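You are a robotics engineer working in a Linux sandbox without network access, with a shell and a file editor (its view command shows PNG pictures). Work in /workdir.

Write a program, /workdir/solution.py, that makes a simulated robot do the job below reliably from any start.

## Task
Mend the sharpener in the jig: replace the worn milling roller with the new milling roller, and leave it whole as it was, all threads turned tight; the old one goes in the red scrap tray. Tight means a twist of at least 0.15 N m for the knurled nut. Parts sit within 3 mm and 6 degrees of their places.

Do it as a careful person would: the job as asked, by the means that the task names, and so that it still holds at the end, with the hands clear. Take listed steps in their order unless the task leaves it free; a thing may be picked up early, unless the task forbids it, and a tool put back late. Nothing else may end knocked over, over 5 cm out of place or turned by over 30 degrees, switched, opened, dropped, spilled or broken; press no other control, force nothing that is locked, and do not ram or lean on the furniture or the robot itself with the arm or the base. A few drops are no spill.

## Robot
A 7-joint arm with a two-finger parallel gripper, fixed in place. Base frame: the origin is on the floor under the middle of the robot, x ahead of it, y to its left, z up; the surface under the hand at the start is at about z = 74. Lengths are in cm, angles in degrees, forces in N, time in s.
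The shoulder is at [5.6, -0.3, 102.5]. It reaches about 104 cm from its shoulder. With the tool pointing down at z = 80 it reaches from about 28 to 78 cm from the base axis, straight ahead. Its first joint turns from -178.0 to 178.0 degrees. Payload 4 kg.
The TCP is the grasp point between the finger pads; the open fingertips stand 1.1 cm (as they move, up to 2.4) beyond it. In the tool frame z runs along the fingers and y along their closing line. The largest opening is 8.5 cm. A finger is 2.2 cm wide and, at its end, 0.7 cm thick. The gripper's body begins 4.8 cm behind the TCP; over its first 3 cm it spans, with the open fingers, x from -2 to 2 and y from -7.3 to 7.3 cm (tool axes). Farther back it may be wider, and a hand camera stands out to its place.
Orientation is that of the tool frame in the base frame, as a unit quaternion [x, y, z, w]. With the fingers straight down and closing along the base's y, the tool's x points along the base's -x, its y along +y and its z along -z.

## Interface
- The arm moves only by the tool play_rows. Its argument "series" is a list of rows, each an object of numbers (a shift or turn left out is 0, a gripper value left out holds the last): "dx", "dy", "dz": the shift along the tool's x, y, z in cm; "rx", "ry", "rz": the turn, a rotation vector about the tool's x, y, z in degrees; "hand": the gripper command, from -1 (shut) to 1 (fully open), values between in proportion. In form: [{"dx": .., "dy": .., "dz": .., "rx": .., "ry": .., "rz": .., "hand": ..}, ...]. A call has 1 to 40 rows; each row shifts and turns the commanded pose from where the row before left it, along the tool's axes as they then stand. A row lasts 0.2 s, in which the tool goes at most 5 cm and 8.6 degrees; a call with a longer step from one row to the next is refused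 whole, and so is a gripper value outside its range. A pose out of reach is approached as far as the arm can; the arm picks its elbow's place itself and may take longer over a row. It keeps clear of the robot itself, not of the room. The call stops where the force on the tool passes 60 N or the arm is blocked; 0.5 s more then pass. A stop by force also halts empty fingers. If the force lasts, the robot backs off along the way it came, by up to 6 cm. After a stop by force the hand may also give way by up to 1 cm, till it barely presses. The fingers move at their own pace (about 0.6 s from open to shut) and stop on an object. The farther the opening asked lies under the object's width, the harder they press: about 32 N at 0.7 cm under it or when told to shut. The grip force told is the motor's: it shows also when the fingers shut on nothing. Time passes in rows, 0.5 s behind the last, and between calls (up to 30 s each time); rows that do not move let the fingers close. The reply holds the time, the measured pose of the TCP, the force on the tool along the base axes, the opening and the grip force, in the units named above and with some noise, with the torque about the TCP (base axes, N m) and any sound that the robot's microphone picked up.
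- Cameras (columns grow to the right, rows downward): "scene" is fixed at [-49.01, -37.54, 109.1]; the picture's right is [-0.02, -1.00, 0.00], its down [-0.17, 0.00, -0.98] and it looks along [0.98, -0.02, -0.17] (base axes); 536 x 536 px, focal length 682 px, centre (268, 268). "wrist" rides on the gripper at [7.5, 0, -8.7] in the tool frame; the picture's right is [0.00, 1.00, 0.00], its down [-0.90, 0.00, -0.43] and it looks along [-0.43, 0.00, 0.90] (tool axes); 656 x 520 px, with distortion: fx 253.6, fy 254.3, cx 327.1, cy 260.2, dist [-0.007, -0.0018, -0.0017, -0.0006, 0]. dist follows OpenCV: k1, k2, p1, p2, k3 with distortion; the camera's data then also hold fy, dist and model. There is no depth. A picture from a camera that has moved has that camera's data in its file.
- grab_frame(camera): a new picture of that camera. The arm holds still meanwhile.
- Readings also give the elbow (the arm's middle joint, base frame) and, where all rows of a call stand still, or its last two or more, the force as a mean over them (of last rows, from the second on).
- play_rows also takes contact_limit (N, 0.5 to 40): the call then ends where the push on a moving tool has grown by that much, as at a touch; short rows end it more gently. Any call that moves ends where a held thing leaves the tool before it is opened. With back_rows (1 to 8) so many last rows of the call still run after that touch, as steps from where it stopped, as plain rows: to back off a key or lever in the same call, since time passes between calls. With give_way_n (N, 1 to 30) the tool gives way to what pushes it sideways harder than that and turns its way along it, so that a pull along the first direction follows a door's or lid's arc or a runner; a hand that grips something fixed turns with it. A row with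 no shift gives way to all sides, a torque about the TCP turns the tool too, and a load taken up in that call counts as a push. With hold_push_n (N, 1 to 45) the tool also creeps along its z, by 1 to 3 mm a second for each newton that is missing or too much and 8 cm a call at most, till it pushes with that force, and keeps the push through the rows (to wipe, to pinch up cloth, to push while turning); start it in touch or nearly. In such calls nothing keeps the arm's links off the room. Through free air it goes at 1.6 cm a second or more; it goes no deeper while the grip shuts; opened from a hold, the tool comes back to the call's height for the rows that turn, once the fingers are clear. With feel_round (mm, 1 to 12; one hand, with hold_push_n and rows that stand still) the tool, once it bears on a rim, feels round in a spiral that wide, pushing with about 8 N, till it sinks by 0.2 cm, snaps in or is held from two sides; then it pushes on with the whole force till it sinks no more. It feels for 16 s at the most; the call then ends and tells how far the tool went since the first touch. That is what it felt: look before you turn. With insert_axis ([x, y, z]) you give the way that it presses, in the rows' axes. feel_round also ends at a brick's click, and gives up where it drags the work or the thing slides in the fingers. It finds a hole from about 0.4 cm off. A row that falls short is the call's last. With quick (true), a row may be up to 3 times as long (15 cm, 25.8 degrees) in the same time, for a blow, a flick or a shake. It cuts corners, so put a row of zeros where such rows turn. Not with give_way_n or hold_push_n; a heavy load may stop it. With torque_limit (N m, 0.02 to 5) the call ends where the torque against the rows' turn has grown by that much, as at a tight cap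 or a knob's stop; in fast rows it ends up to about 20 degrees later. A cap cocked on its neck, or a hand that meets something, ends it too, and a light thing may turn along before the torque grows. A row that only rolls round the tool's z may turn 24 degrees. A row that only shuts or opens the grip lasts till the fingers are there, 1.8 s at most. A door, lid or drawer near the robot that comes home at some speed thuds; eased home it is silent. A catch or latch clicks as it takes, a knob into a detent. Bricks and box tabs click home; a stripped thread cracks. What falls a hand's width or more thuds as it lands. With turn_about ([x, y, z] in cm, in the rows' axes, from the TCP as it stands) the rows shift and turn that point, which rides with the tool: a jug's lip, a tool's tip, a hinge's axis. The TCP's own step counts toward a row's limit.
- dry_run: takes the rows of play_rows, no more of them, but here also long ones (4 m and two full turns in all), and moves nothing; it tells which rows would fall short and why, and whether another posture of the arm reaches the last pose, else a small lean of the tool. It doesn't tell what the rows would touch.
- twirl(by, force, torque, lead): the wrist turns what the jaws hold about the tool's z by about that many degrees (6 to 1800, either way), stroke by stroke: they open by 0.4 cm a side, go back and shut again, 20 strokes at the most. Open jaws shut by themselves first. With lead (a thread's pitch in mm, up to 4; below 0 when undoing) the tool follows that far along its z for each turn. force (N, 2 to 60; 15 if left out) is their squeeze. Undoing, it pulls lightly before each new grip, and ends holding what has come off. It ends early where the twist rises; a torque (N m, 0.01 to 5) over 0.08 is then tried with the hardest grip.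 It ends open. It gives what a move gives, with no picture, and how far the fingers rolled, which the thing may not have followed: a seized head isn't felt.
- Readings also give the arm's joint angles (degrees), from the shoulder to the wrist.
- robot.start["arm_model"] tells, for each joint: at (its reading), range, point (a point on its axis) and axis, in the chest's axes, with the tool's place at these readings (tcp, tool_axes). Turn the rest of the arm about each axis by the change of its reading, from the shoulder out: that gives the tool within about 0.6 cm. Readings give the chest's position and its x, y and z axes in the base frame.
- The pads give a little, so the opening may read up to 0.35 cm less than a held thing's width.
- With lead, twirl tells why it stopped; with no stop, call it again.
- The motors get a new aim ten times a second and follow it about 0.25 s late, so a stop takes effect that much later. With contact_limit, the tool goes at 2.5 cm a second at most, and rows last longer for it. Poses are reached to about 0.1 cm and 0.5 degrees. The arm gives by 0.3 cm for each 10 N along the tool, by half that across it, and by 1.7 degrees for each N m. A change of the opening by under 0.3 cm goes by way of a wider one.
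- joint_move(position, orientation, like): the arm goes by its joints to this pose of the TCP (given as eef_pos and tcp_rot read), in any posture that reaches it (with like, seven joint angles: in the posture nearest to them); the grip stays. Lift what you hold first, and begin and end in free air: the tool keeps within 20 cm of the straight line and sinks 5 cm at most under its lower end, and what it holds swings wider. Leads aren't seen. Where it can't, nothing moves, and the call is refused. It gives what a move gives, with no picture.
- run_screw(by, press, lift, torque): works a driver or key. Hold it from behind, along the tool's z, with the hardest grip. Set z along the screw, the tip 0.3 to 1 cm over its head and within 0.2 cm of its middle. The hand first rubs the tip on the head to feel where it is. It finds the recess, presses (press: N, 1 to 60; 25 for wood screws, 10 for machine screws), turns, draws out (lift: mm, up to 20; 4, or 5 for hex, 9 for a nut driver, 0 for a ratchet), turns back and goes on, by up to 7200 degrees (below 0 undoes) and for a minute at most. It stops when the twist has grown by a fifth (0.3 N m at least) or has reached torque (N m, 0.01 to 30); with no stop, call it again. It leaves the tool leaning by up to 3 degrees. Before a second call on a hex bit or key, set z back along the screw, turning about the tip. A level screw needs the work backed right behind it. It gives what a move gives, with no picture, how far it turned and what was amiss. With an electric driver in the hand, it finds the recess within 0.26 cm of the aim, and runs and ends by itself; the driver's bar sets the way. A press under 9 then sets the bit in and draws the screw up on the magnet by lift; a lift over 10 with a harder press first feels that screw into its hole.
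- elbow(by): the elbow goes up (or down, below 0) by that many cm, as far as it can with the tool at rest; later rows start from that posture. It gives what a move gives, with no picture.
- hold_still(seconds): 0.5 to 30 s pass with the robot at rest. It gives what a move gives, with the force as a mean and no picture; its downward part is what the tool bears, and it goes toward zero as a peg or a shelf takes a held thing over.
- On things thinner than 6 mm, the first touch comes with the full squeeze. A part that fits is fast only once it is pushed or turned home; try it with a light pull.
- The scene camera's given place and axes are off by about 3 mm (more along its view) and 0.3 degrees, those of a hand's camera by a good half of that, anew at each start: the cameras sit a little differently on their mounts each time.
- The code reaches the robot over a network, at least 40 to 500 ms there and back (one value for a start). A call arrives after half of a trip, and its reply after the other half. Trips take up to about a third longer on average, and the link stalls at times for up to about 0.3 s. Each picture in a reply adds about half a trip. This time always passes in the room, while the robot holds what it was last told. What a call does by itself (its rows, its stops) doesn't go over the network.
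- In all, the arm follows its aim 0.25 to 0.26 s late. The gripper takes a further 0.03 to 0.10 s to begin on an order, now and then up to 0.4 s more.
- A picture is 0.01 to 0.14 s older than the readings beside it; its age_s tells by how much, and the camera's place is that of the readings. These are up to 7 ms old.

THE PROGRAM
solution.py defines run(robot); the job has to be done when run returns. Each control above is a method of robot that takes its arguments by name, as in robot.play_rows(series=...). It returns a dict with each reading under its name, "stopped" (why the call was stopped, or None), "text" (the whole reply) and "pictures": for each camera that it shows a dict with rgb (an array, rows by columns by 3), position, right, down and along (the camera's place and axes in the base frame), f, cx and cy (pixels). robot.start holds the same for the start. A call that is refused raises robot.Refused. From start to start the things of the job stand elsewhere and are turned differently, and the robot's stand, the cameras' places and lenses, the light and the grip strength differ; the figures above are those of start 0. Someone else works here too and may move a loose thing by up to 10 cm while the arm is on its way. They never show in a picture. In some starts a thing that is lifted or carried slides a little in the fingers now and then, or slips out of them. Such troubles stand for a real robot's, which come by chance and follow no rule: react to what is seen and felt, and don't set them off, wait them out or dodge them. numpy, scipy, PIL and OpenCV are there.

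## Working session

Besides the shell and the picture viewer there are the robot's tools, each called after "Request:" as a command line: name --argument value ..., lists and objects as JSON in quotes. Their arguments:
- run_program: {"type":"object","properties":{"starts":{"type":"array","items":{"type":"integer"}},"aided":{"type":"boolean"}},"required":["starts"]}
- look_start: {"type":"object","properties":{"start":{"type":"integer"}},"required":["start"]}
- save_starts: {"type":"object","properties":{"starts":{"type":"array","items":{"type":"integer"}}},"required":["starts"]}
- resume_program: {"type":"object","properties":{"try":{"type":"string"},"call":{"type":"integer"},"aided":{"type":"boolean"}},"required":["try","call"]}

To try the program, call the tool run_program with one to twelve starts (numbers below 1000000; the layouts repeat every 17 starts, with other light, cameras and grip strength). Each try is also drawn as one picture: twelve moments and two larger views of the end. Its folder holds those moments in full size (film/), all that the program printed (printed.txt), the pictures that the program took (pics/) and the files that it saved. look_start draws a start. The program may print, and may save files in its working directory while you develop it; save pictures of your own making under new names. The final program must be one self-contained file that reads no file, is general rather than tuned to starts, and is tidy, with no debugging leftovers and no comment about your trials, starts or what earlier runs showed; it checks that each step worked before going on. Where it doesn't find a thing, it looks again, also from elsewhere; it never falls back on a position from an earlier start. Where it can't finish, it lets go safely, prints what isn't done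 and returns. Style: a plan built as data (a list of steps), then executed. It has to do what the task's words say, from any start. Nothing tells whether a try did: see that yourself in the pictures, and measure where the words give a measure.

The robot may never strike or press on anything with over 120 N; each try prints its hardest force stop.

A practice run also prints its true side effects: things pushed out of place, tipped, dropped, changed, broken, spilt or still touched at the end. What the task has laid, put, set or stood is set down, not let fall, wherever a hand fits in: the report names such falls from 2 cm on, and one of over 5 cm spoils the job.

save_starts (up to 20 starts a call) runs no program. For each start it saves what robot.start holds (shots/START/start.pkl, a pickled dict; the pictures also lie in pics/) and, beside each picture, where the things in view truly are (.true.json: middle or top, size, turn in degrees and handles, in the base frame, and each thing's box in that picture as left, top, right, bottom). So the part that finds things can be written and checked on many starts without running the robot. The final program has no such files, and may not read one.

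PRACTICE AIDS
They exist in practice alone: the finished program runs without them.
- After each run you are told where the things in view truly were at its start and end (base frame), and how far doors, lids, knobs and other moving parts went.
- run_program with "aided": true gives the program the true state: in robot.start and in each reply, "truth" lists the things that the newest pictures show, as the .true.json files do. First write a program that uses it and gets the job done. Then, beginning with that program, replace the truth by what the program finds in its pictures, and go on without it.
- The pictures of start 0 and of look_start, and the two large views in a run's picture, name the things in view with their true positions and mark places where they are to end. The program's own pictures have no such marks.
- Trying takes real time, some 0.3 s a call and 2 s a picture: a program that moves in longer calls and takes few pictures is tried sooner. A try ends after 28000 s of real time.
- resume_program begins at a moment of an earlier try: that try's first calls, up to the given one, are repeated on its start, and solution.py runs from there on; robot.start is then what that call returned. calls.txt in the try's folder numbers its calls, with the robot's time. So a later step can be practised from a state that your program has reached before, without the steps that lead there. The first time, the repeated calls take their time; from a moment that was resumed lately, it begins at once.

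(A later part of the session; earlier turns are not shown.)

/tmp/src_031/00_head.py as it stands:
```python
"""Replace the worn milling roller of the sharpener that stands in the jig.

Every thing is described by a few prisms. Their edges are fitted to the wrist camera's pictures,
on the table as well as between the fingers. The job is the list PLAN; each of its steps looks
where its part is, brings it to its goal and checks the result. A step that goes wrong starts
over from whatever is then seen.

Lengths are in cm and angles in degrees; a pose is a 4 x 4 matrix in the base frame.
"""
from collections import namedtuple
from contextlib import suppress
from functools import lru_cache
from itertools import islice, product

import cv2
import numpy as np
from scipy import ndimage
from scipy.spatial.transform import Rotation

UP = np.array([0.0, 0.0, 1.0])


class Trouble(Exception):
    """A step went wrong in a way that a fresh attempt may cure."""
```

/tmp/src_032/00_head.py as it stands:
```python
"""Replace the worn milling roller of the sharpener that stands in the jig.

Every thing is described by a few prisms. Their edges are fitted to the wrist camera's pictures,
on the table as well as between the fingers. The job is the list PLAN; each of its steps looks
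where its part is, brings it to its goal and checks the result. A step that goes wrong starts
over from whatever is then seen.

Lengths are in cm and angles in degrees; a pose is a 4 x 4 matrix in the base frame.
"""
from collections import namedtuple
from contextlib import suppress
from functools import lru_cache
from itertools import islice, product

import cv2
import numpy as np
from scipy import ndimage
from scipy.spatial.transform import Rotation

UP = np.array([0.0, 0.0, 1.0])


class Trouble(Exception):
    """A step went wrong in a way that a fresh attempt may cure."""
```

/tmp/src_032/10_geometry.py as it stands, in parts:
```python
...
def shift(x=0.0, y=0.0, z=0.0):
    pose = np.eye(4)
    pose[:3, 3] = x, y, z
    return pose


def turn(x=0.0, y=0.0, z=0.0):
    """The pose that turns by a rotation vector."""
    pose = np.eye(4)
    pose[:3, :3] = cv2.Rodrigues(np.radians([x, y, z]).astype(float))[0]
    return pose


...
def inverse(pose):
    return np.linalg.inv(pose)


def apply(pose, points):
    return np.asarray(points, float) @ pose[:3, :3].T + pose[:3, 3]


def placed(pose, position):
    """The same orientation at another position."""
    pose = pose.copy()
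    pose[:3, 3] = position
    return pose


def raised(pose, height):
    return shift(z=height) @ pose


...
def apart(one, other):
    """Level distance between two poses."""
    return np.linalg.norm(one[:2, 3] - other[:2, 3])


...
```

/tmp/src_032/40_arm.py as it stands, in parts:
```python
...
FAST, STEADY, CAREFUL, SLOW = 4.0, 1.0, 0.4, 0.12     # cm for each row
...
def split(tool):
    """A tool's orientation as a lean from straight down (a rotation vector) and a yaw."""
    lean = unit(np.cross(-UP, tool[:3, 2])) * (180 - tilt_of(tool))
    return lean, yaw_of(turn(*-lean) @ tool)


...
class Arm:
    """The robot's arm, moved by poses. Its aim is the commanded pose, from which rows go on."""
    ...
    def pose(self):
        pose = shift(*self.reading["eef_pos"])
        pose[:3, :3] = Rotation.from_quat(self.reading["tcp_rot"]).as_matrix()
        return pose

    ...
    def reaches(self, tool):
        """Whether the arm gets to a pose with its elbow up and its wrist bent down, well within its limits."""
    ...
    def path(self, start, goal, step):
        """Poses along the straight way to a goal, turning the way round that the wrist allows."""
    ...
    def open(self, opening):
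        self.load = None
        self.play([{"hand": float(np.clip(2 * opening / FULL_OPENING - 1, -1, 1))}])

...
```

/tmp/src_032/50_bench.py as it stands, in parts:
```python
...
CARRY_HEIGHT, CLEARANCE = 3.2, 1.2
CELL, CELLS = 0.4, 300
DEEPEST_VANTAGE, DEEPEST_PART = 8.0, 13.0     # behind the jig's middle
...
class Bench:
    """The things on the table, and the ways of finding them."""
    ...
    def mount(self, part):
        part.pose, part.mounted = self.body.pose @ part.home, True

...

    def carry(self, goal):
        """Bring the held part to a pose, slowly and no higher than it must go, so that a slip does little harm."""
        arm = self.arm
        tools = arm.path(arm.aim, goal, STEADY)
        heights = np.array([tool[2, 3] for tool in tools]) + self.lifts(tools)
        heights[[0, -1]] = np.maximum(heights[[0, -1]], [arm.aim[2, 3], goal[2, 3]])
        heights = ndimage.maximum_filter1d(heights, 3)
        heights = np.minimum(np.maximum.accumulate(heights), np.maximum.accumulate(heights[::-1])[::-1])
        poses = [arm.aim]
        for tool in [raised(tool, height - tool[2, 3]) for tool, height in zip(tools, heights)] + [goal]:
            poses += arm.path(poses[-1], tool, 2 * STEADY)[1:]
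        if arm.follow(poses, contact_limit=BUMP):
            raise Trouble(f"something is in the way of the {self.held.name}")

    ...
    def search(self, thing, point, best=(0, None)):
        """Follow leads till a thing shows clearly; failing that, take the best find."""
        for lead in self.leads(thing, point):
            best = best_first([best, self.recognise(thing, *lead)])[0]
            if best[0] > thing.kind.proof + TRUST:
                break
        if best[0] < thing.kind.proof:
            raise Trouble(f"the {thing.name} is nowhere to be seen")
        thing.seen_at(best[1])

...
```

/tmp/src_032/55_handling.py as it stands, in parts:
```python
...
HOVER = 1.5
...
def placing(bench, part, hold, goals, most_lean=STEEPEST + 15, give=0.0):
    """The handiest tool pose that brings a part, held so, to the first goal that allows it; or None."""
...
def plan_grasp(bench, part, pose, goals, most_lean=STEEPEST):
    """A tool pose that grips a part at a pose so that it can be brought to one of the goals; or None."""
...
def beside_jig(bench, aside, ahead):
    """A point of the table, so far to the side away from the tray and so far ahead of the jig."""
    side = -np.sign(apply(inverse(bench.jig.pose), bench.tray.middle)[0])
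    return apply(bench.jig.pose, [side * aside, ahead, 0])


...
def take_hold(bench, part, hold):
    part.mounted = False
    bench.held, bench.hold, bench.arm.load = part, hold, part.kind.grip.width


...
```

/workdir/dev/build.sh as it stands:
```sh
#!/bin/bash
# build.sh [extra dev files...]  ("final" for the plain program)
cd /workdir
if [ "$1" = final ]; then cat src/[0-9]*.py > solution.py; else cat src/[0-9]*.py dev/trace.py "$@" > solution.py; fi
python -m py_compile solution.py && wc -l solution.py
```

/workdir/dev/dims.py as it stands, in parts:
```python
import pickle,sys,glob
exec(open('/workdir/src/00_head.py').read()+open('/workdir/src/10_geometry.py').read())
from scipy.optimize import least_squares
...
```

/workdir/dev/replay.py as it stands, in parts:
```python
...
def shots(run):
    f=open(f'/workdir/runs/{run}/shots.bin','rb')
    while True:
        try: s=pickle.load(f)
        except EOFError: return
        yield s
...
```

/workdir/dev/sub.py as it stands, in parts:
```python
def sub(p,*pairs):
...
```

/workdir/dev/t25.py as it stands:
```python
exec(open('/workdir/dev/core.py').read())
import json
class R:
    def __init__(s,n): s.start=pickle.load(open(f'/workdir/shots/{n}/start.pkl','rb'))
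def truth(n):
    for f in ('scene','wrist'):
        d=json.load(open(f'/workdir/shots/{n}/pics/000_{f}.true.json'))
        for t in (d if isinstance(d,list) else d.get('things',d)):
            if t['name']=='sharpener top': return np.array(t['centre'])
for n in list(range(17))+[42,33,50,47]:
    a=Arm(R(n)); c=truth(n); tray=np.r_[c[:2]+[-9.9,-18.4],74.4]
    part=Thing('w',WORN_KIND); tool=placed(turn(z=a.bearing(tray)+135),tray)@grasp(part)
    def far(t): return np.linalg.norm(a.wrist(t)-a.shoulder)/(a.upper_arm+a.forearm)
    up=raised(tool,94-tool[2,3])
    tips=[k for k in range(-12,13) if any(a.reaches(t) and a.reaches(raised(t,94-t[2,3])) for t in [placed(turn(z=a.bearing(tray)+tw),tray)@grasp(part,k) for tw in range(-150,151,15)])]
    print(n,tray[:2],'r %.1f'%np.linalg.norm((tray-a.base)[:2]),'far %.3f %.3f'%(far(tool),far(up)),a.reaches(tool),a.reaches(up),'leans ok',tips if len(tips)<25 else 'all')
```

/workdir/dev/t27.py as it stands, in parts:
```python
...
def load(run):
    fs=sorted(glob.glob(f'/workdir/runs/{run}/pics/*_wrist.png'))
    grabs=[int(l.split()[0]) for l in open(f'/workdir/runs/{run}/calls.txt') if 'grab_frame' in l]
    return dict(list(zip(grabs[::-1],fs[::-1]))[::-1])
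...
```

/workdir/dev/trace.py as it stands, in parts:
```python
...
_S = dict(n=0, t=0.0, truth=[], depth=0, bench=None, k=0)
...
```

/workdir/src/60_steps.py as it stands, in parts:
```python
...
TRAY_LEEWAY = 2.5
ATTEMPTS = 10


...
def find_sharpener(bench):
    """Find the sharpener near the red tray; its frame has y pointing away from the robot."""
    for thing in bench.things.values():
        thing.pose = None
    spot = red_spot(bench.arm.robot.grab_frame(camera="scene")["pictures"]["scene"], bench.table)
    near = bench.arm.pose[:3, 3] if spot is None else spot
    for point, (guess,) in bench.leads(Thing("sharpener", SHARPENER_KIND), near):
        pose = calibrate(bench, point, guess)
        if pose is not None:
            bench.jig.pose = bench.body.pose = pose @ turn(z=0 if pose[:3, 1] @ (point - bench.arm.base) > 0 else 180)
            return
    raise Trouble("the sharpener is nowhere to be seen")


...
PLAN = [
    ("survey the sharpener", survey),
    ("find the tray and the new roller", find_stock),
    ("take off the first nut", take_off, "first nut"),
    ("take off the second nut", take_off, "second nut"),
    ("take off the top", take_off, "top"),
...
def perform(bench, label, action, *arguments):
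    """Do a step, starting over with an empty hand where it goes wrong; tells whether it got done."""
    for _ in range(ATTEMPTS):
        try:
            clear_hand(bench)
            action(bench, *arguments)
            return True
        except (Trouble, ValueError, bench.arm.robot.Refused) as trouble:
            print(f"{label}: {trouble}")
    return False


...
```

Request:
run_program --starts '[53,54,55,56,57,58,59,60,61,62,63,64]'

```text
start 53: the program ran to its end; ended at 1274 s after 596 calls; force stops 0; side effects: none; picture: runs/033_start53/film.png
truly, at the start (base frame, cm): new milling roller middle [24.7, -48.4, 78.3], turned -110.0 degrees; ring gear middle [43.1, -48.8, 85.3], turned -135.0 degrees; sharpener top middle [43.1, -48.8, 87.0], turned -135.0 degrees; knurled nut middle [46.0, -46.0, 88.3], turned -135.0 degrees; knurled nut middle [40.3, -51.6, 88.3], turned -135.0 degrees; worn milling roller middle [42.4, -48.0, 83.6], turned -135.0 degrees; red scrap tray top [33.2, -67.2, 74.4], turned -135.0 degrees; sharpener body middle [43.1, -48.8, 81.5], turned -135.0 degrees; roller holder middle [24.7, -48.4, 75.6], turned -110.0 degrees
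truly, at the end (base frame, cm): new milling roller middle [42.4, -48.0, 83.6], turned -103.0 degrees; ring gear middle [43.1, -48.8, 85.3], turned -136.0 degrees; sharpener top middle [43.1, -48.8, 87.0], turned -136.0 degrees; knurled nut middle [46.0, -46.0, 88.3], turned -39.0 degrees; knurled nut middle [40.3, -51.6, 88.3], turned -56.0 degrees; worn milling roller middle [33.2, -67.2, 77.3], turned -150.0 degrees; red scrap tray top [33.2, -67.2, 74.4], turned -135.0 degrees; scrap tray middle [33.2, -67.2, 75.4], turned -135.0 degrees; sharpener body middle [43.1, -48.8, 81.5], turned -136.0 degrees; roller holder middle [24.7, -48.4, 75.6], turned -110.0 degrees; leaflet middle [64.4, -74.0, 87.3], turned -132.0 degrees
The sharpener is mended.

start 54: the program ran to its end; ended at 1424 s after 679 calls; force stops 0; side effects: none; picture: runs/033_start54/film.png
truly, at the start (base frame, cm): new milling roller middle [11.3, -47.1, 78.3], turned -135.0 degrees; ring gear middle [32.5, -45.2, 85.3], turned -135.0 degrees; sharpener top middle [32.5, -45.2, 87.0], turned -135.0 degrees; knurled nut middle [35.4, -42.4, 88.3], turned -135.0 degrees; knurled nut middle [29.7, -48.1, 88.3], turned -135.0 degrees; worn milling roller middle [31.8, -44.5, 83.6], turned -135.0 degrees; red scrap tray top [22.6, -63.6, 74.4], turned -135.0 degrees
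truly, at the end (base frame, cm): new milling roller middle [31.8, -44.5, 83.6], turned -110.0 degrees; ring gear middle [32.5, -45.2, 85.3], turned -136.0 degrees; sharpener top middle [32.5, -45.2, 87.0], turned -136.0 degrees; knurled nut middle [35.4, -42.4, 88.3], turned -35.0 degrees; knurled nut middle [29.7, -48.0, 88.3], turned -43.0 degrees; worn milling roller middle [22.7, -63.5, 77.3], turned -150.0 degrees; red scrap tray top [22.6, -63.6, 74.4], turned -135.0 degrees; scrap tray middle [22.6, -63.6, 75.4], turned -135.0 degrees; sharpener body middle [32.6, -45.2, 81.5], turned -136.0 degrees; roller holder middle [11.3, -47.1, 75.6], turned -135.0 degrees; leaflet middle [56.4, -52.5, 87.3], turned -136.0 degrees
put on the ring gear: the ring gear is no longer where it was
put on the ring gear: the fingers don't get round the ring gear
The sharpener is mended.

start 55: the program ran to its end; ended at 1432 s after 607 calls; force stops 0; side effects: none; picture: runs/033_start55/film.png
truly, at the start (base frame, cm): new milling roller middle [22.7, -56.8, 78.3], turned -100.0 degrees; ring gear middle [39.6, -52.3, 85.3], turned -135.0 degrees; sharpener top middle [39.6, -52.3, 87.0], turned -135.0 degrees; knurled nut middle [42.4, -49.5, 88.3], turned -135.0 degrees; knurled nut middle [36.8, -55.1, 88.3], turned -135.0 degrees; worn milling roller middle [38.8, -51.5, 83.6], turned -135.0 degrees; red scrap tray top [29.7, -70.7, 74.4], turned -135.0 degrees; roller holder middle [22.7, -56.8, 75.6], turned -100.0 degrees; sharpener body middle [39.6, -52.3, 81.5], turned -135.0 degrees
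truly, at the end (base frame, cm): new milling roller middle [38.9, -51.5, 83.6], turned -103.0 degrees; ring gear middle [39.6, -52.4, 85.3], turned -136.0 degrees; sharpener top middle [39.6, -52.3, 87.0], turned -136.0 degrees; knurled nut middle [42.5, -49.5, 88.3], turned -42.0 degrees; knurled nut middle [36.8, -55.1, 88.3], turned -45.0 degrees; worn milling roller middle [29.8, -70.7, 77.3], turned -120.0 degrees; red scrap tray top [29.7, -70.7, 74.4], turned -135.0 degrees; sharpener body middle [39.6, -52.3, 81.5], turned -136.0 degrees; scrap tray middle [29.7, -70.7, 75.4], turned -135.0 degrees; roller holder middle [22.7, -56.8, 75.6], turned -100.0 degrees; leaflet middle [61.5, -57.4, 87.3], turned -131.0 degrees
The sharpener is mended.

start 56: the program ran to its end; ended at 1381 s after 608 calls; force stops 0; side effects: none; picture: runs/033_start56/film.png
truly, at the start (base frame, cm): new milling roller middle [27.7, -49.2, 78.3], turned -126.0 degrees; ring gear middle [43.1, -41.7, 85.3], turned -135.0 degrees; sharpener top middle [43.1, -41.7, 87.0], turned -135.0 degrees; knurled nut middle [46.0, -38.9, 88.3], turned -135.0 degrees; knurled nut middle [40.3, -44.5, 88.3], turned -135.0 degrees; worn milling roller middle [42.4, -40.9, 83.6], turned -135.0 degrees; red scrap tray top [33.2, -60.1, 74.4], turned -135.0 degrees; sharpener body middle [43.1, -41.7, 81.5], turned -135.0 degrees
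truly, at the end (base frame, cm): new milling roller middle [42.4, -40.9, 83.6], turned -93.0 degrees; ring gear middle [43.2, -41.7, 85.3], turned -136.0 degrees; sharpener top middle [43.1, -41.7, 87.0], turned -136.0 degrees; knurled nut middle [46.0, -38.9, 88.3], turned -34.0 degrees; knurled nut middle [40.3, -44.5, 88.3], turned -22.0 degrees; worn milling roller middle [33.1, -59.9, 77.3], turned -150.0 degrees; red scrap tray top [33.3, -60.1, 74.4], turned -135.0 degrees; scrap tray middle [33.3, -60.1, 75.4], turned -135.0 degrees; roller holder middle [27.6, -49.2, 75.6], turned -126.0 degrees; sharpener body middle [43.2, -41.7, 81.5], turned -136.0 degrees; leaflet middle [70.3, -59.0, 87.3], turned -122.0 degrees
The sharpener is mended.

start 57: the program ran to its end; ended at 1586 s after 595 calls; force stops 0; side effects: none; picture: runs/033_start57/film.png
truly, at the start (base frame, cm): new milling roller middle [32.3, -56.9, 78.3], turned -170.0 degrees; ring gear middle [50.2, -48.8, 85.3], turned -135.0 degrees; sharpener top middle [50.2, -48.8, 87.0], turned -135.0 degrees; knurled nut middle [53.0, -46.0, 88.3], turned -135.0 degrees; knurled nut middle [47.4, -51.6, 88.3], turned -135.0 degrees; worn milling roller middle [49.4, -48.0, 83.6], turned -135.0 degrees; red scrap tray top [40.3, -67.2, 74.4], turned -135.0 degrees
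truly, at the end (base frame, cm): new milling roller middle [49.5, -48.0, 83.6], turned -151.0 degrees; ring gear middle [50.2, -48.8, 85.3], turned -136.0 degrees; sharpener top middle [50.2, -48.8, 87.0], turned -136.0 degrees; knurled nut middle [53.1, -46.0, 88.3], turned -51.0 degrees; knurled nut middle [47.4, -51.6, 88.3], turned -26.0 degrees; worn milling roller middle [40.3, -67.2, 77.3], turned -150.0 degrees; red scrap tray top [40.3, -67.2, 74.4], turned -135.0 degrees; roller holder middle [32.2, -56.9, 75.6], turned -170.0 degrees; scrap tray middle [40.3, -67.2, 75.4], turned -135.0 degrees; sharpener body middle [50.2, -48.8, 81.5], turned -136.0 degrees; leaflet middle [70.1, -77.1, 87.3], turned -141.0 degrees
The sharpener is mended.

start 58: the program ran to its end; ended at 1310 s after 614 calls; force stops 0; side effects: none; picture: runs/033_start58/film.png
truly, at the start (base frame, cm): new milling roller middle [31.2, -59.5, 78.3], turned -104.0 degrees; ring gear middle [50.2, -48.8, 85.3], turned -135.0 degrees; sharpener top middle [50.2, -48.8, 87.0], turned -135.0 degrees; knurled nut middle [53.0, -46.0, 88.3], turned -135.0 degrees; knurled nut middle [47.4, -51.6, 88.3], turned -135.0 degrees; worn milling roller middle [49.4, -48.0, 83.6], turned -135.0 degrees; red scrap tray top [40.3, -67.2, 74.4], turned -135.0 degrees
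truly, at the end (base frame, cm): new milling roller middle [49.5, -48.0, 83.6], turned -79.0 degrees; ring gear middle [50.2, -48.8, 85.3], turned -136.0 degrees; sharpener top middle [50.2, -48.8, 87.0], turned -136.0 degrees; knurled nut middle [53.1, -46.0, 88.3], turned -25.0 degrees; knurled nut middle [47.3, -51.6, 88.3], turned -32.0 degrees; worn milling roller middle [40.2, -67.1, 77.3], turned -150.0 degrees; red scrap tray top [40.3, -67.2, 74.4], turned -135.0 degrees; scrap tray middle [40.3, -67.2, 75.4], turned -135.0 degrees; roller holder middle [31.2, -59.5, 75.6], turned -104.0 degrees; sharpener body middle [50.2, -48.8, 81.5], turned -136.0 degrees; leaflet middle [66.7, -74.2, 87.3], turned -142.0 degrees
The sharpener is mended.

start 59: the program ran to its end; ended at 1370 s after 642 calls; force stops 0; side effects: none; picture: runs/033_start59/film.png
truly, at the start (base frame, cm): new milling roller middle [17.6, -52.5, 78.3], turned -133.0 degrees; ring gear middle [36.1, -55.9, 85.3], turned -135.0 degrees; sharpener top middle [36.1, -55.9, 87.0], turned -135.0 degrees; knurled nut middle [38.9, -53.0, 88.3], turned -135.0 degrees; knurled nut middle [33.2, -58.7, 88.3], turned -135.0 degrees; worn milling roller middle [35.3, -55.1, 83.6], turned -135.0 degrees; red scrap tray top [26.2, -74.2, 74.4], turned -135.0 degrees; sharpener body middle [36.1, -55.9, 81.5], turned -135.0 degrees; roller holder middle [17.6, -52.5, 75.6], turned -133.0 degrees
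truly, at the end (base frame, cm): new milling roller middle [35.3, -55.1, 83.6], turned -116.0 degrees; ring gear middle [36.0, -55.9, 85.3], turned -136.0 degrees; sharpener top middle [36.0, -55.9, 87.0], turned -136.0 degrees; knurled nut middle [38.9, -53.1, 88.3], turned -40.0 degrees; knurled nut middle [33.2, -58.7, 88.3], turned -34.0 degrees; worn milling roller middle [26.3, -74.2, 77.3], turned -150.0 degrees; red scrap tray top [26.2, -74.2, 74.4], turned -135.0 degrees; sharpener body middle [36.1, -55.9, 81.5], turned -136.0 degrees; scrap tray middle [26.2, -74.2, 75.4], turned -135.0 degrees; roller holder middle [17.7, -52.5, 75.6], turned -133.0 degrees; leaflet middle [54.5, -80.3, 87.3], turned -119.0 degrees
The sharpener is mended.

start 60: the program ran to its end; ended at 1297 s after 618 calls; force stops 0; side effects: none; picture: runs/033_start60/film.png
truly, at the start (base frame, cm): new milling roller middle [22.4, -53.0, 78.3], turned -112.0 degrees; ring gear middle [39.6, -52.3, 85.3], turned -135.0 degrees; sharpener top middle [39.6, -52.3, 87.0], turned -135.0 degrees; knurled nut middle [42.4, -49.5, 88.3], turned -135.0 degrees; knurled nut middle [36.8, -55.1, 88.3], turned -135.0 degrees; worn milling roller middle [38.8, -51.5, 83.6], turned -135.0 degrees; red scrap tray top [29.7, -70.7, 74.4], turned -135.0 degrees
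truly, at the end (base frame, cm): new milling roller middle [38.8, -51.6, 83.6], turned -102.0 degrees; ring gear middle [39.6, -52.3, 85.3], turned -135.0 degrees; sharpener top middle [39.6, -52.3, 87.0], turned -135.0 degrees; knurled nut middle [42.4, -49.5, 88.3], turned -28.0 degrees; knurled nut middle [36.7, -55.1, 88.3], turned -45.0 degrees; worn milling roller middle [29.7, -70.7, 77.3], turned -120.0 degrees; red scrap tray top [29.7, -70.7, 74.4], turned -135.0 degrees; scrap tray middle [29.7, -70.7, 75.4], turned -135.0 degrees; sharpener body middle [39.6, -52.3, 81.5], turned -135.0 degrees; roller holder middle [22.3, -52.9, 75.6], turned -112.0 degrees; leaflet middle [58.3, -74.9, 87.3], turned -144.0 degrees
The sharpener is mended.

start 61: the program ran to its end; ended at 5915 s after 985 calls; force stops 0; side effects: sm lid on the floor; picture: runs/033_start61/film.png
truly, at the start (base frame, cm): new milling roller middle [29.0, -43.1, 78.3], turned -112.0 degrees; ring gear middle [43.1, -48.8, 85.3], turned -135.0 degrees; sharpener top middle [43.1, -48.8, 87.0], turned -135.0 degrees; knurled nut middle [46.0, -46.0, 88.3], turned -135.0 degrees; knurled nut middle [40.3, -51.6, 88.3], turned -135.0 degrees; worn milling roller middle [42.4, -48.0, 83.6], turned -135.0 degrees; red scrap tray top [33.2, -67.2, 74.4], turned -135.0 degrees; roller holder middle [29.0, -43.1, 75.6], turned -112.0 degrees
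truly, at the end (base frame, cm): ring gear middle [43.2, -48.8, 85.3], turned -134.0 degrees; sharpener top middle [26.5, -17.1, 1.3], turned -122.0 degrees; knurled nut middle [55.8, -24.6, 75.2], turned 24.0 degrees; knurled nut middle [60.0, -28.7, 75.2], turned 33.0 degrees; worn milling roller middle [42.3, -48.0, 83.6], turned -134.0 degrees; roller holder middle [29.0, -43.1, 75.6], turned -112.0 degrees; sharpener body middle [43.1, -48.8, 81.5], turned -134.0 degrees
take off the top: the part slipped out of the fingers
take off the top: the top is nowhere to be seen
take off the top: the top is nowhere to be seen
take off the top: the top is nowhere to be seen
take off the top: the top is nowhere to be seen
take off the top: the top is nowhere to be seen
take off the top: the top is nowhere to be seen
take off the top: the top is nowhere to be seen
take off the top: the top is nowhere to be seen
take off the top: the top is nowhere to be seen
Not done: take off the top; take off the ring gear; find the worn roller; put the worn roller in the tray; put in the new roller; put on the ring gear; put on the top; screw on the second nut; screw on the first nut; see that the worn roller is still in the tray

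start 62: the program ran to its end; ended at 1543 s after 662 calls; force stops 0; side effects: none; picture: runs/033_start62/film.png
truly, at the start (base frame, cm): new milling roller middle [25.3, -47.2, 78.3], turned -106.0 degrees; ring gear middle [39.6, -45.2, 85.3], turned -135.0 degrees; sharpener top middle [39.6, -45.2, 87.0], turned -135.0 degrees; knurled nut middle [42.4, -42.4, 88.3], turned -135.0 degrees; knurled nut middle [36.8, -48.1, 88.3], turned -135.0 degrees; worn milling roller middle [38.8, -44.5, 83.6], turned -135.0 degrees; red scrap tray top [29.7, -63.6, 74.4], turned -135.0 degrees
truly, at the end (base frame, cm): new milling roller middle [38.8, -44.5, 83.6], turned -97.0 degrees; ring gear middle [39.5, -45.3, 85.3], turned -136.0 degrees; sharpener top middle [39.5, -45.3, 87.0], turned -136.0 degrees; knurled nut middle [42.5, -42.5, 88.3], turned -22.0 degrees; knurled nut middle [36.7, -48.1, 88.3], turned -42.0 degrees; worn milling roller middle [29.9, -63.6, 77.3], turned -150.0 degrees; red scrap tray top [29.7, -63.6, 74.4], turned -135.0 degrees; scrap tray middle [29.7, -63.6, 75.4], turned -135.0 degrees; sharpener body middle [39.6, -45.3, 81.5], turned -136.0 degrees; roller holder middle [25.1, -47.2, 75.6], turned -106.0 degrees; leaflet middle [65.4, -57.2, 87.3], turned -143.0 degrees
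screw on the second nut: the part slipped out of the fingers
The sharpener is mended.

start 63: the program ran to its end; ended at 1358 s after 636 calls; force stops 0; side effects: none; picture: runs/033_start63/film.png
truly, at the start (base frame, cm): new milling roller middle [20.5, -57.4, 78.3], turned -138.0 degrees; ring gear middle [36.1, -55.9, 85.3], turned -135.0 degrees; sharpener top middle [36.1, -55.9, 87.0], turned -135.0 degrees; knurled nut middle [38.9, -53.0, 88.3], turned -135.0 degrees; knurled nut middle [33.2, -58.7, 88.3], turned -135.0 degrees; worn milling roller middle [35.3, -55.1, 83.6], turned -135.0 degrees; red scrap tray top [26.2, -74.2, 74.4], turned -135.0 degrees
truly, at the end (base frame, cm): new milling roller middle [35.4, -55.0, 83.6], turned -117.0 degrees; ring gear middle [36.0, -55.8, 85.3], turned -136.0 degrees; sharpener top middle [36.1, -55.8, 87.0], turned -136.0 degrees; knurled nut middle [39.0, -53.0, 88.3], turned -34.0 degrees; knurled nut middle [33.2, -58.6, 88.3], turned -37.0 degrees; worn milling roller middle [26.0, -74.6, 77.3], turned -151.0 degrees; red scrap tray top [26.2, -74.2, 74.4], turned -135.0 degrees; sharpener body middle [36.1, -55.8, 81.5], turned -136.0 degrees; scrap tray middle [26.2, -74.2, 75.4], turned -135.0 degrees; roller holder middle [20.5, -57.2, 75.6], turned -138.0 degrees; leaflet middle [58.1, -77.4, 87.3], turned -124.0 degrees
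The sharpener is mended.

start 64: the program ran to its end; ended at 1504 s after 610 calls; force stops 0; side effects: none; picture: runs/033_start64/film.png
truly, at the start (base frame, cm): new milling roller middle [31.8, -53.4, 78.3], turned -125.0 degrees; ring gear middle [46.7, -52.3, 85.3], turned -135.0 degrees; sharpener top middle [46.7, -52.3, 87.0], turned -135.0 degrees; knurled nut middle [49.5, -49.5, 88.3], turned -135.0 degrees; knurled nut middle [43.9, -55.1, 88.3], turned -135.0 degrees; worn milling roller middle [45.9, -51.5, 83.6], turned -135.0 degrees; red scrap tray top [36.8, -70.7, 74.4], turned -135.0 degrees; sharpener body middle [46.7, -52.3, 81.5], turned -135.0 degrees
truly, at the end (base frame, cm): new milling roller middle [45.9, -51.5, 83.6], turned -112.0 degrees; ring gear middle [46.6, -52.3, 85.3], turned -136.0 degrees; sharpener top middle [46.7, -52.4, 87.0], turned -136.0 degrees; knurled nut middle [49.5, -49.5, 88.3], turned -44.0 degrees; knurled nut middle [43.8, -55.1, 88.3], turned -51.0 degrees; worn milling roller middle [36.6, -70.5, 77.3], turned -166.0 degrees; red scrap tray top [36.8, -70.7, 74.4], turned -135.0 degrees; sharpener body middle [46.7, -52.3, 81.5], turned -136.0 degrees; roller holder middle [31.8, -53.3, 75.6], turned -125.0 degrees; scrap tray middle [36.8, -70.7, 75.4], turned -135.0 degrees; leaflet middle [66.8, -74.9, 87.3], turned -134.0 degrees
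The sharpener is mended.
```

View /workdir/runs/033_start61/film.png

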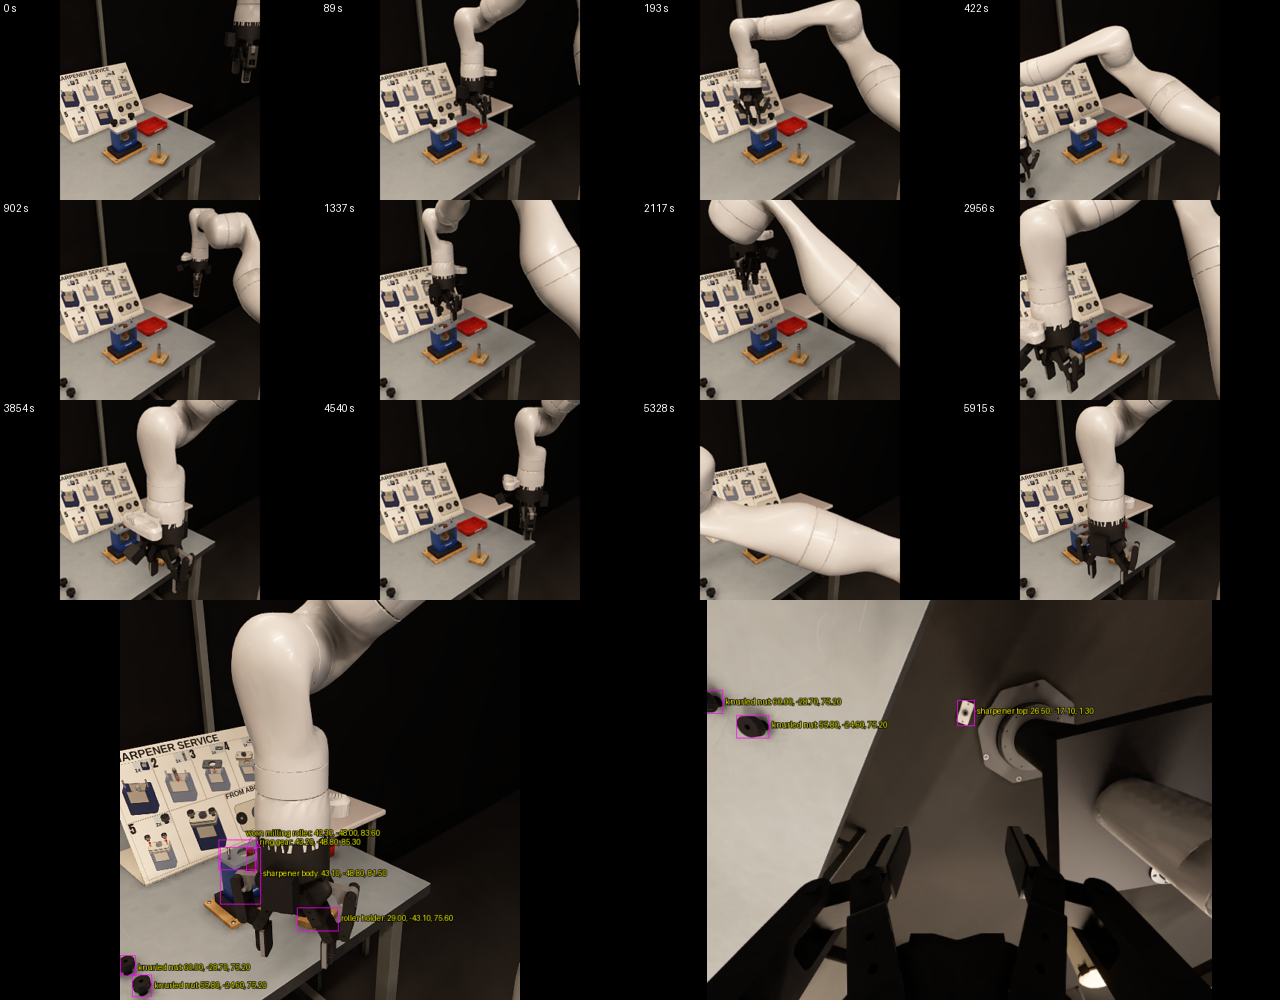

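```bash
cd /workdir; sed -n '170,225p' runs/033_start61/calls.txt | awk '{printf "%s:%s:%s ", $1,$2,substr($4,1,4)} END{print ""}'; python - <<'E'
import glob,json,numpy as np,cv2
fs=sorted(glob.glob('runs/033_start61/pics/*_wrist.json'),key=lambda f:int(f.split('/')[-1].split('_')[0]))
L=[l.split() for l in open('runs/033_start61/calls.txt')]
grabs=[(int(l[0]),float(l[1])) for l in L if 'grab_frame' in l]
print(len(fs),len(grabs))
sel=[]
for (n,t),f in zip(grabs[1:],fs[1:]):
    if 170<n<225: d=json.load(open(f)); print(n,t,np.round(d['position']),f.split('/')[-1]); sel.append((n,f))
E
```

```text
170:461.9:grab 171:462.8:dry_ 172:464.7:play 173:466.1:play 174:468.6:play 175:469.7:play 176:472.2:play 177:473.6:play 178:475.1:play 179:478.2:play 180:479.7:play 181:484.0:play 182:485.3:play 183:488.6:play 184:491.1:play 185:491.5:grab 186:494.9:play 187:495.3:grab 188:500.1:play 189:500.4:grab 190:533.5:play 191:533.9:grab 192:567.3:play 193:567.7:grab 194:572.4:play 195:572.8:grab 196:584.2:play 197:584.6:grab 198:589.2:play 199:589.6:grab 200:601.5:play 201:601.9:grab 202:606.6:play 203:607.0:grab 204:619.7:play 205:620.0:grab 206:624.7:play 207:625.1:grab 208:657.7:play 209:658.1:grab 210:662.8:play 211:663.1:grab 212:689.0:play 213:689.4:grab 214:694.8:play 215:695.2:grab 216:713.2:play 217:713.5:grab 218:747.0:play 219:747.4:grab 220:752.2:play 221:752.6:grab 222:768.6:play 223:769.0:grab 224:802.4:play 225:802.8:grab 
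431 431
185 491.5 [ 47. -25. 115.] 222_wrist.json
187 495.3 [ 49. -40. 103.] 224_wrist.json
189 500.4 [ 43. -45. 103.] 227_wrist.json
191 533.9 [ 38. -40. 115.] 230_wrist.json
193 567.7 [ 66. -37. 103.] 233_wrist.json
195 572.8 [ 70. -30. 103.] 235_wrist.json
197 584.6 [ 33. -22. 103.] 237_wrist.json
199 589.6 [ 27. -28. 103.] 239_wrist.json
201 601.9 [ 12. -34. 103.] 242_wrist.json
203 607.0 [ 20. -31. 103.] 244_wrist.json
205 620.0 [ 47. -48. 103.] 246_wrist.json
207 625.1 [ 41. -53. 103.] 248_wrist.json
209 658.1 [ 26. -46. 103.] 251_wrist.json
211 663.1 [ 34. -42. 103.] 253_wrist.json
213 689.4 [ 37. -64. 103.] 255_wrist.json
215 695.2 [ 29. -67. 103.] 258_wrist.json
217 713.5 [ 28. -30. 115.] 260_wrist.json
219 747.4 [  2. -26. 103.] 263_wrist.json
221 752.6 [ 11. -26. 103.] 265_wrist.json
223 769.0 [ 56. -21. 115.] 267_wrist.json
```

```bash
cd /workdir; cat dev/stress.py; grep -h -i "drop" runs/022_start0/log.txt | head -5
```

```text
# ---- stress: let go of the part somewhere along some carries; skip the running down of the nuts
_RNG = np.random.default_rng()
_DROP = dict(on=False, count=0)
_follow, _carry = Arm.follow, Bench.carry
def _carry2(b, goal):
    name = b.held.name
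    chance = DROP_CHANCE * (0.5 if _DROP.get(name, 0) >= 1 else 1) * (0 if _DROP.get(name, 0) >= 2 else 1)
    _DROP['on'] = _RNG.random() < chance
    if _DROP['on']: _DROP[name] = _DROP.get(name, 0) + 1
    _carry(b, goal)
def _follow2(arm, poses, **limits):
    if not _DROP['on']: return _follow(arm, poses, **limits)
    _DROP['on'] = False; b = _S['bench']
    lengths = np.cumsum([np.linalg.norm((p - q)[:3, 3]) * (1 if p[2, 3] > b.table + 8 else 0.3) for p, q in zip(poses, poses[1:])])
    k = 1 + int(np.searchsorted(lengths, _RNG.random() * lengths[-1]))
    _follow(arm, poses[:k + 1], **limits)
    at = inverse(b.jig.pose) @ arm.pose @ b.hold
    _log('DROP', b.held.name, 'at', at[:3, 3]); print('DROP', b.held.name, at[:3, 3].round())
    width = arm.opening; arm.open(width + 0.7); arm.open(width - 1)
    raise Trouble('dropped')
Bench.carry, Arm.follow = _carry2, _follow2
def _screw_on(bench, name):
    nut = bench.things[name]
    survey_table(bench); bench.locate(bench.body); bench.locate(nut)
    if not on_stud(bench, nut):
        slide_on(bench, nut, raised(nut.home, THREAD_LENGTH), STUD_TOP)
        if not on_stud(bench, nut): raise Trouble(f"the {name} isn't on its stud")
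PLAN[:] = [(s[0], _screw_on, *s[2:]) if s[1] is screw_on else s for s in PLAN]
_perform = perform
def perform(bench, label, action, *arguments):
    for _ in range(ATTEMPTS + 2):
        try:
            _log('=====', label); clear_hand(bench); action(bench, *arguments); return True
        except (Trouble, bench.arm.robot.Refused) as trouble:
            if str(trouble) != 'dropped': print(f"{label}: {trouble}")
            if 'nowhere' in str(trouble) and _DROP.get('lost'): return False
            _DROP['lost'] = 'nowhere' in str(trouble)
    return False
DROP_CHANCE = 0.45
  83  193.9   DROP first nut at [-12.32  -3.15   6.56]
  85  195.8  !! put Trouble('dropped')
 256  529.5   DROP worn roller at [ 2.41 -0.17 15.46]
 258  531.4  !! put Trouble('dropped')
 371  758.8   DROP ring gear at [-28.25  -9.36   3.16]
```

```bash
cd /workdir; python - <<'E'
import glob,pickle,numpy as np,re
np.set_printoptions(suppress=True,precision=1,linewidth=200)
N={'first nut':'knurled nut','second nut':'knurled nut','top':'sharpener top','ring gear':'ring gear','worn roller':'worn milling roller','new roller':'new milling roller'}
for d in sorted(glob.glob('runs/0[12]*_start*')):
    try: L=open(d+'/log.txt').read().splitlines()
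    except OSError: continue
    ev=[];part=None;pos=None
    for l in L:
        m=re.search(r'PICK (.*)',l)
        if m: part=m[1].strip()
        if 'PUT ' in l and not part: part=l.split('PUT ')[1].split(' [')[0]
        if 'PUT ' in l: part=l.split('PUT ')[1].split(' [')[0]
        m=re.search(r'\. play_rows.*?\[([-\d. ]+)\] j',l)
        if m: pos=np.array(m[1].split(),float)
        if 'slipped out' in l and '!!' in l and part in ('top','ring gear'): ev.append((int(l.split()[0]),part,pos))
    if not ev: continue
    try: f=open(d+'/shots.bin','rb')
    except OSError: continue
    S=[]
    while True:
        try: s=pickle.load(f)
        except Exception: break
        S.append((s['n'],s['truth'],s['things']['jig'][0]))
    for n,part,pos in ev:
        J=[j for k,t,j in S if j is not None][-1]; Ji=np.linalg.inv(J); loc=lambda p:(Ji@np.r_[p,1])[:3]
        end=None
        for k,t,j in S:
            if k>n and t:
                c=[x for x in t if x['name']==N[part] and 'centre' in x]
                if c: end=(loc(c[0]['centre']),c[0].get('tilt')); break
        print(d[5:],n,part,'hand at',loc(pos),'ends',end)
E
```

```text
015_start0 1245 ring gear hand at [-28.  -12.    4.6] ends (array([-28. , -12. ,   0.4]), 0)
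017_start13 192 top hand at [-18.   -2.   12.7] ends (array([-18.6,  -1.3,   1.3]), 0)
017_start2 189 top hand at [-18.   -3.9   9.1] ends (array([-18.1,  -4.9,   1.3]), 0)
017_start2 215 ring gear hand at [-7.9 -7.8 20. ] ends (array([ 13.5, -39.4, -73.6]), 0)
017_start3 340 ring gear hand at [-5.8 -4.2 20.1] ends (array([-12.1,  -7.9,   1.1]), 13)
019_start0 354 ring gear hand at [-16.   -0.1   5. ] ends (array([-16. ,   0.1,   0.4]), 0)
019_start16 352 ring gear hand at [-11.7  -0.1  16.5] ends (array([-12.6,   0.1,   0.9]), 5)
019_start5 180 top hand at [-0.  -0.1 16.6] ends (array([-0.1, -0. , 13. ]), 0)
019_start7 185 top hand at [-16.1 -10.1   3.6] ends (array([-16.1, -10. ,   1.3]), 0)
020_start3 180 top hand at [-0.  -0.1 17.5] ends (array([ 0., -0., 13.]), 0)
020_start4 365 top hand at [-16.1  -9.9   5. ] ends (array([-16.3,  -9.8,   1.3]), 0)
020_start5 234 ring gear hand at [ 0.1 -0.1 15.7] ends (array([ 0.1, -0. , 11.3]), 0)
020_start5 438 top hand at [-12.1 -12.    5.2] ends (array([-13.6, -13. ,   1.3]), 0)
021_start17 179 top hand at [-13.8  -8.6   5.3] ends None
021_start22 330 ring gear hand at [-12.9   0.1   9.1] ends None
021_start24 335 ring gear hand at [-14.6   0.1   8.6] ends None
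021_start27 338 ring gear hand at [-15.9   0.2   4.4] ends None
026_start10 225 ring gear hand at [-16.5  -5.7   6. ] ends (array([-16.6,  -6.1,   1.9]), 17)
026_start3 557 top hand at [-4.6 -3.1 17.6] ends (array([ -8. , -13.6,   1.3]), 180)
```

```bash
cd /workdir; python - <<'E'
import glob,pickle,numpy as np,re
np.set_printoptions(suppress=True,precision=1,linewidth=200)
N={'first nut':'knurled nut','second nut':'knurled nut','top':'sharpener top','ring gear':'ring gear','worn roller':'worn milling roller','new roller':'new milling roller'}
out=[]
for d in sorted(glob.glob('runs/02[26]_start*')):
    ev=[(int(l.split()[0]),m[1],np.array(m[2].split(),float)) for l in open(d+'/log.txt') if (m:=re.search(r'DROP (.*) at \[(.*)\]',l))]
    f=open(d+'/shots.bin','rb'); S=[]
    while True:
        try: s=pickle.load(f)
        except Exception: break
        S.append((s['n'],s['truth'],s['things']['jig'][0]))
    J=[j for k,t,j in S if j is not None][-1]; Ji=np.linalg.inv(J); loc=lambda p:(Ji@np.r_[p,1])[:3]
    for n,part,pos in ev:
        if 'nut' in part or pos[2]<7: continue
        end=None
        for k,t,j in S:
            if k>n and t:
                c=[x for x in t if x['name']==N[part] and 'centre' in x]
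                if c: end=(loc(c[0]['centre']),c[0].get('tilt')); break
        out.append((part,d[5:],n,pos,end))
for o in sorted(out,key=lambda o:o[0]): print(*o)
E
```

```text
new roller 026_start14 393 [ 1.2 -3.4 12.1] (array([ 1.2, -3.5,  5.6]), 0)
new roller 026_start2 514 [ 5.2 -6.1 12. ] (array([ 5.2, -6.2,  2.9]), 0)
new roller 026_start3 423 [ 5. -5. 12.] (array([ 5. , -5. ,  3.8]), 0)
new roller 026_start7 466 [ 1.  -1.2 12.3] (array([ 1. , -1.3,  9.6]), 0)
ring gear 022_start11 216 [-12.5  -0.1  10.4] (array([-12.8,   0.1,   0.9]), 5)
ring gear 022_start15 235 [-4.3  0.  15.3] (array([-5.4, -0. , 11.1]), 21)
ring gear 022_start2 286 [-12.6  -4.3   7.3] (array([-13.1,  -4. ,   0.4]), 0)
ring gear 022_start3 358 [-0.1 -0.1 15.8] (array([ 0. ,  0. , 11.3]), 0)
ring gear 022_start8 215 [-6.  -2.1 15.4] (array([-11.9,  -7.5,   1.3]), 161)
ring gear 026_start16 223 [-3.9 -3.4 15.3] (array([ -5.8, -13.1,   1.3]), 170)
ring gear 026_start2 373 [-9.5  0.  15.3] (array([-10.2,  -1. ,   1.8]), 17)
ring gear 026_start3 307 [-12.4   0.1   7.2] (array([-13.6,   0. ,   1.9]), 18)
ring gear 026_start5 249 [-9.3 -8.2  8.7] (array([ -5.3, -10.2,   1.7]), 15)
ring gear 026_start7 321 [-0.6  0.  15.5] (array([-0.7, -0. , 14.6]), 0)
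top 022_start14 186 [-8.1 -4.9 15.4] (array([ -5.3, -13.4,   1.3]), 180)
top 022_start15 454 [ 0.  -0.2 15.7] (array([ 0. , -0.1, 13. ]), 0)
top 022_start16 365 [-10.4  -6.5  13. ] (array([-10.9,  -6.9,   1.8]), 10)
top 022_start4 269 [-0.5 -0.5 15.3] (array([  5.3, -16.2,   1.3]), 180)
top 026_start0 326 [-8.  -5.  15.4] (array([ -1.7, -16.6,   1.3]), 180)
top 026_start1 189 [-6.3 -4.9 15.5] (array([-15.1, -13.8,   1.3]), 180)
top 026_start1 230 [-16.2 -12.9   8.7] (array([-12.9, -37.3, -71. ]), 147)
top 026_start10 508 [-1.4 -0.9 15.5] (array([-1. , -1.5, 14.6]), 18)
top 026_start12 209 [-1.3 -0.9 15.4] (array([-10.4, -35.5, -72.7]), 0)
top 026_start14 245 [-10.6  -6.7   9.2] (array([-11.3,  -7.3,   1.7]), 9)
top 026_start16 191 [-10.7  -6.7  12.8] (array([-11.3,  -7.5,   1.3]), 0)
top 026_start3 620 [-15.3 -10.8   7.9] (array([-12.8, -13.3,   1.3]), 0)
top 026_start5 188 [-9.4 -5.8 12.8] (array([-9.6, -6.2,  1.9]), 12)
top 026_start7 215 [-6.  -3.8 15.5] (array([-12.5, -16.2,   1.3]), 180)
top 026_start8 188 [-10.8  -6.8  12.7] (array([-10.7,  -6.9,   1.8]), 10)
top 026_start8 425 [-7.7 -4.6 15.4] (array([ -8.8, -10.4,   1.3]), 180)
worn roller 022_start0 256 [ 2.4 -0.2 15.5] (array([ 2.3, -0.2,  9.6]), 8)
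worn roller 022_start1 318 [ 5.7  1.  15.1] (array([5.8, 1. , 5.6]), 0)
worn roller 022_start13 255 [9.2 2.2 7.4] (array([9. , 2.4, 2.9]), 0)
worn roller 022_start2 328 [8.3 1.9 8. ] (array([12.7,  1.4,  2.4]), 48)
worn roller 026_start0 468 [ 6.7  1.2 15.3] (array([6.9, 1.1, 3.8]), 0)
worn roller 026_start16 295 [ 7.9  1.6 10.9] (array([10.8,  1.5,  0.7]), 89)
```

```bash
cd /workdir; python - <<'E'
exec(open('/workdir/dev/sub.py').read())
sub('00_head.py',("from itertools import islice, product","from itertools import islice, pairwise, product"),
('''cure."""
''','''cure."""


class Missing(Trouble):
    """A whole search didn't find a thing."""
'''))
sub('50_bench.py',
("CELL, CELLS =","RUNWAY = 14.0\nCELL, CELLS ="),
('''    def carry(self, goal):''','''    def route(self, goal):
        """The corners of a load's way. A flat part passes the sharpener lengthwise, clear of the table's edge."""
        start, jig = self.arm.aim, self.jig.pose
        near, far = sorted((start, goal), key=lambda tool: apart(tool @ self.hold, jig))
        corner = shift(*np.copysign(RUNWAY, (inverse(jig) @ far)[0, 3]) * jig[:3, 0]) @ near
        passes = apart(near @ self.hold, jig) < RUNWAY / 4 and apart(near, far) > RUNWAY / 2
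        return [start, corner, goal] if self.held.kind.period and passes and self.arm.reaches(corner) else [start, goal]

    def carry(self, goal):'''),
("        tools = arm.path(arm.aim, goal, STEADY)\n","        tools = [arm.aim] + [tool for leg in pairwise(self.route(goal)) for tool in arm.path(*leg, STEADY)[1:]]\n"),
('raise Trouble(f"the {thing.name} is nowhere to be seen")','raise Missing(f"the {thing.name} is nowhere to be seen")'))
sub('60_steps.py',
("ATTEMPTS = 10\n","ATTEMPTS, SEARCHES = 10, 3\n"),
('raise Trouble("the sharpener is nowhere to be seen")','raise Missing("the sharpener is nowhere to be seen")'),
("""    for _ in range(ATTEMPTS):
""","""    troubles = []
    while len(troubles) < ATTEMPTS and sum(isinstance(trouble, Missing) for trouble in troubles) < SEARCHES:
"""),
("""            print(f"{label}: {trouble}")
""","""            print(f"{label}: {trouble}")
            troubles.append(trouble)
"""))
E
awk 'length>120{print FILENAME":"FNR": "$0}' src/*.py
cat > dev/t29.py <<'E'
exec(open('/workdir/dev/t25.py').read().split("for n in list")[0])
for n in range(17):
    b=Bench(R(n)); a=b.arm; a.can_pass=lambda *g: True
    c=truth(n); pose=shift(c[0],c[1],74)@turn(z=-135)
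    if pose[:3,1]@(c-a.base)<0: pose=pose@turn(z=180)
    b.jig.pose=b.body.pose=pose; b.tray.pose=shift(c[0]-9.9,c[1]-18.4,74)@turn(z=-135)
    b.mount(b.things['ring gear']); p=b.things['top']; b.mount(p)
    goals=[placed(pose,beside_jig(b,*p.stand))]
    t=plan_grasp(b,p,p.pose,goals); take_hold(b,p,inverse(t)@p.pose)
    end=raised(placing(b,p,b.hold,goals),HOVER); start=raised(t,3.7)
    def go(start,end):
        a.aim=start; a.reading=dict(eef_pos=start[:3,3],tcp_rot=Rotation.from_matrix(start[:3,:3]).as_quat(),width=5.7)
        got=[]; a.follow=lambda poses,**k: got.extend(poses)
        b.carry(end); P=np.array([(inverse(pose)@q@b.hold)[:3,3] for q in got]); return P,len(b.route(end)),all(a.reaches(q) for q in got)
    P,k,ok=go(start,end); Q,k2,ok2=go(raised(t@np.eye(4),0)@np.eye(4) if 0 else raised(end,1.7),raised(t,4.0))
    print(n,k,k2,ok,ok2,len(P),len(Q))
    if n==0: print(P[::2].T); print(Q[::2].T)
E
python dev/t29.py
```

```text
0 3 3 True True 41 40
[[  0.    -0.93  -2.8   -4.67  -6.53  -8.4  -10.27 -11.67 -12.32 -12.69 -13.07 -14.11 -14.33 -14.56 -14.78 -15.   -15.22 -15.44 -15.67 -15.89 -16.  ]
 [ -0.     0.    -0.     0.     0.     0.     0.     0.     0.    -0.    -0.    -0.56  -1.67  -2.78  -3.89  -5.    -6.11  -7.22  -8.33  -9.44 -10.  ]
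 [ 15.4   15.4   15.4   15.4   15.4   15.4   15.4   14.15  11.15   7.66   4.16   3.2    3.2    3.2    3.2    3.2    3.2    3.2    3.2    3.2    1.5 ]]
[[-16.   -15.88 -15.65 -15.41 -15.18 -14.94 -14.71 -14.47 -14.24 -14.   -12.88 -12.51 -12.13 -11.2   -9.33  -7.47  -5.6   -3.73  -1.87   0.  ]
 [-10.    -9.41  -8.24  -7.06  -5.88  -4.71  -3.53  -2.35  -1.18  -0.     0.     0.     0.     0.    -0.     0.     0.     0.     0.    -0.  ]
 [  3.2    3.2    3.2    3.2    3.2    3.2    3.2    3.2    3.2    3.2    5.91   9.4   12.9   15.4   15.4   15.4   15.4   15.4   15.4   15.7 ]]
1 3 3 True True 41 40
2 3 3 True True 41 40
3 3 3 True True 40 39
4 3 3 True True 41 40
5 3 3 True True 41 40
6 3 3 True True 40 39
7 3 3 True True 40 39
8 3 3 True True 41 40
9 3 3 True True 41 40
10 3 3 True True 41 40
11 3 3 True True 41 40
12 3 3 True True 41 40
13 3 3 True True 40 39
14 3 3 True True 40 39
15 3 3 True True 41 40
16 3 3 True True 41 40
```

```bash
cd /workdir; cat > dev/stress2.py <<'E'

_RNG = np.random.default_rng()
_DROP = dict(on=False, done=False)
_follow, _carry = Arm.follow, Bench.carry
def _carry2(b, goal):
    _DROP['on'] = b.held.name == 'top' and not _DROP['done']
    _carry(b, goal)
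def _follow2(arm, poses, **limits):
    if not _DROP['on']: return _follow(arm, poses, **limits)
    _DROP.update(on=False, done=True); b = _S['bench']
    k = int(_RNG.integers(1, 13))
    _follow(arm, poses[:k + 1], **limits)
    at = inverse(b.jig.pose) @ arm.pose @ b.hold
    width = arm.opening; arm.open(width + 0.7); arm.open(width - 1)
    t = [x for x in arm.robot.grab_frame(camera='wrist')['truth'] + arm.robot.grab_frame(camera='scene')['truth'] if x['name'] == 'sharpener top']
    print('DROP at', at[:3, 3].round(), '->', *([apply(inverse(b.jig.pose), t[0]['centre']).round(), t[0].get('tilt')] if t else ['unseen']))
    raise Trouble('dropped')
Bench.carry, Arm.follow = _carry2, _follow2
SEARCHES = 1
PLAN[:] = [s for s in PLAN if not any(w in s[0] for w in ('worn', 'put in', 'screw on'))]
E
dev/build.sh dev/stress2.py
```

```text
1739 solution.py
```

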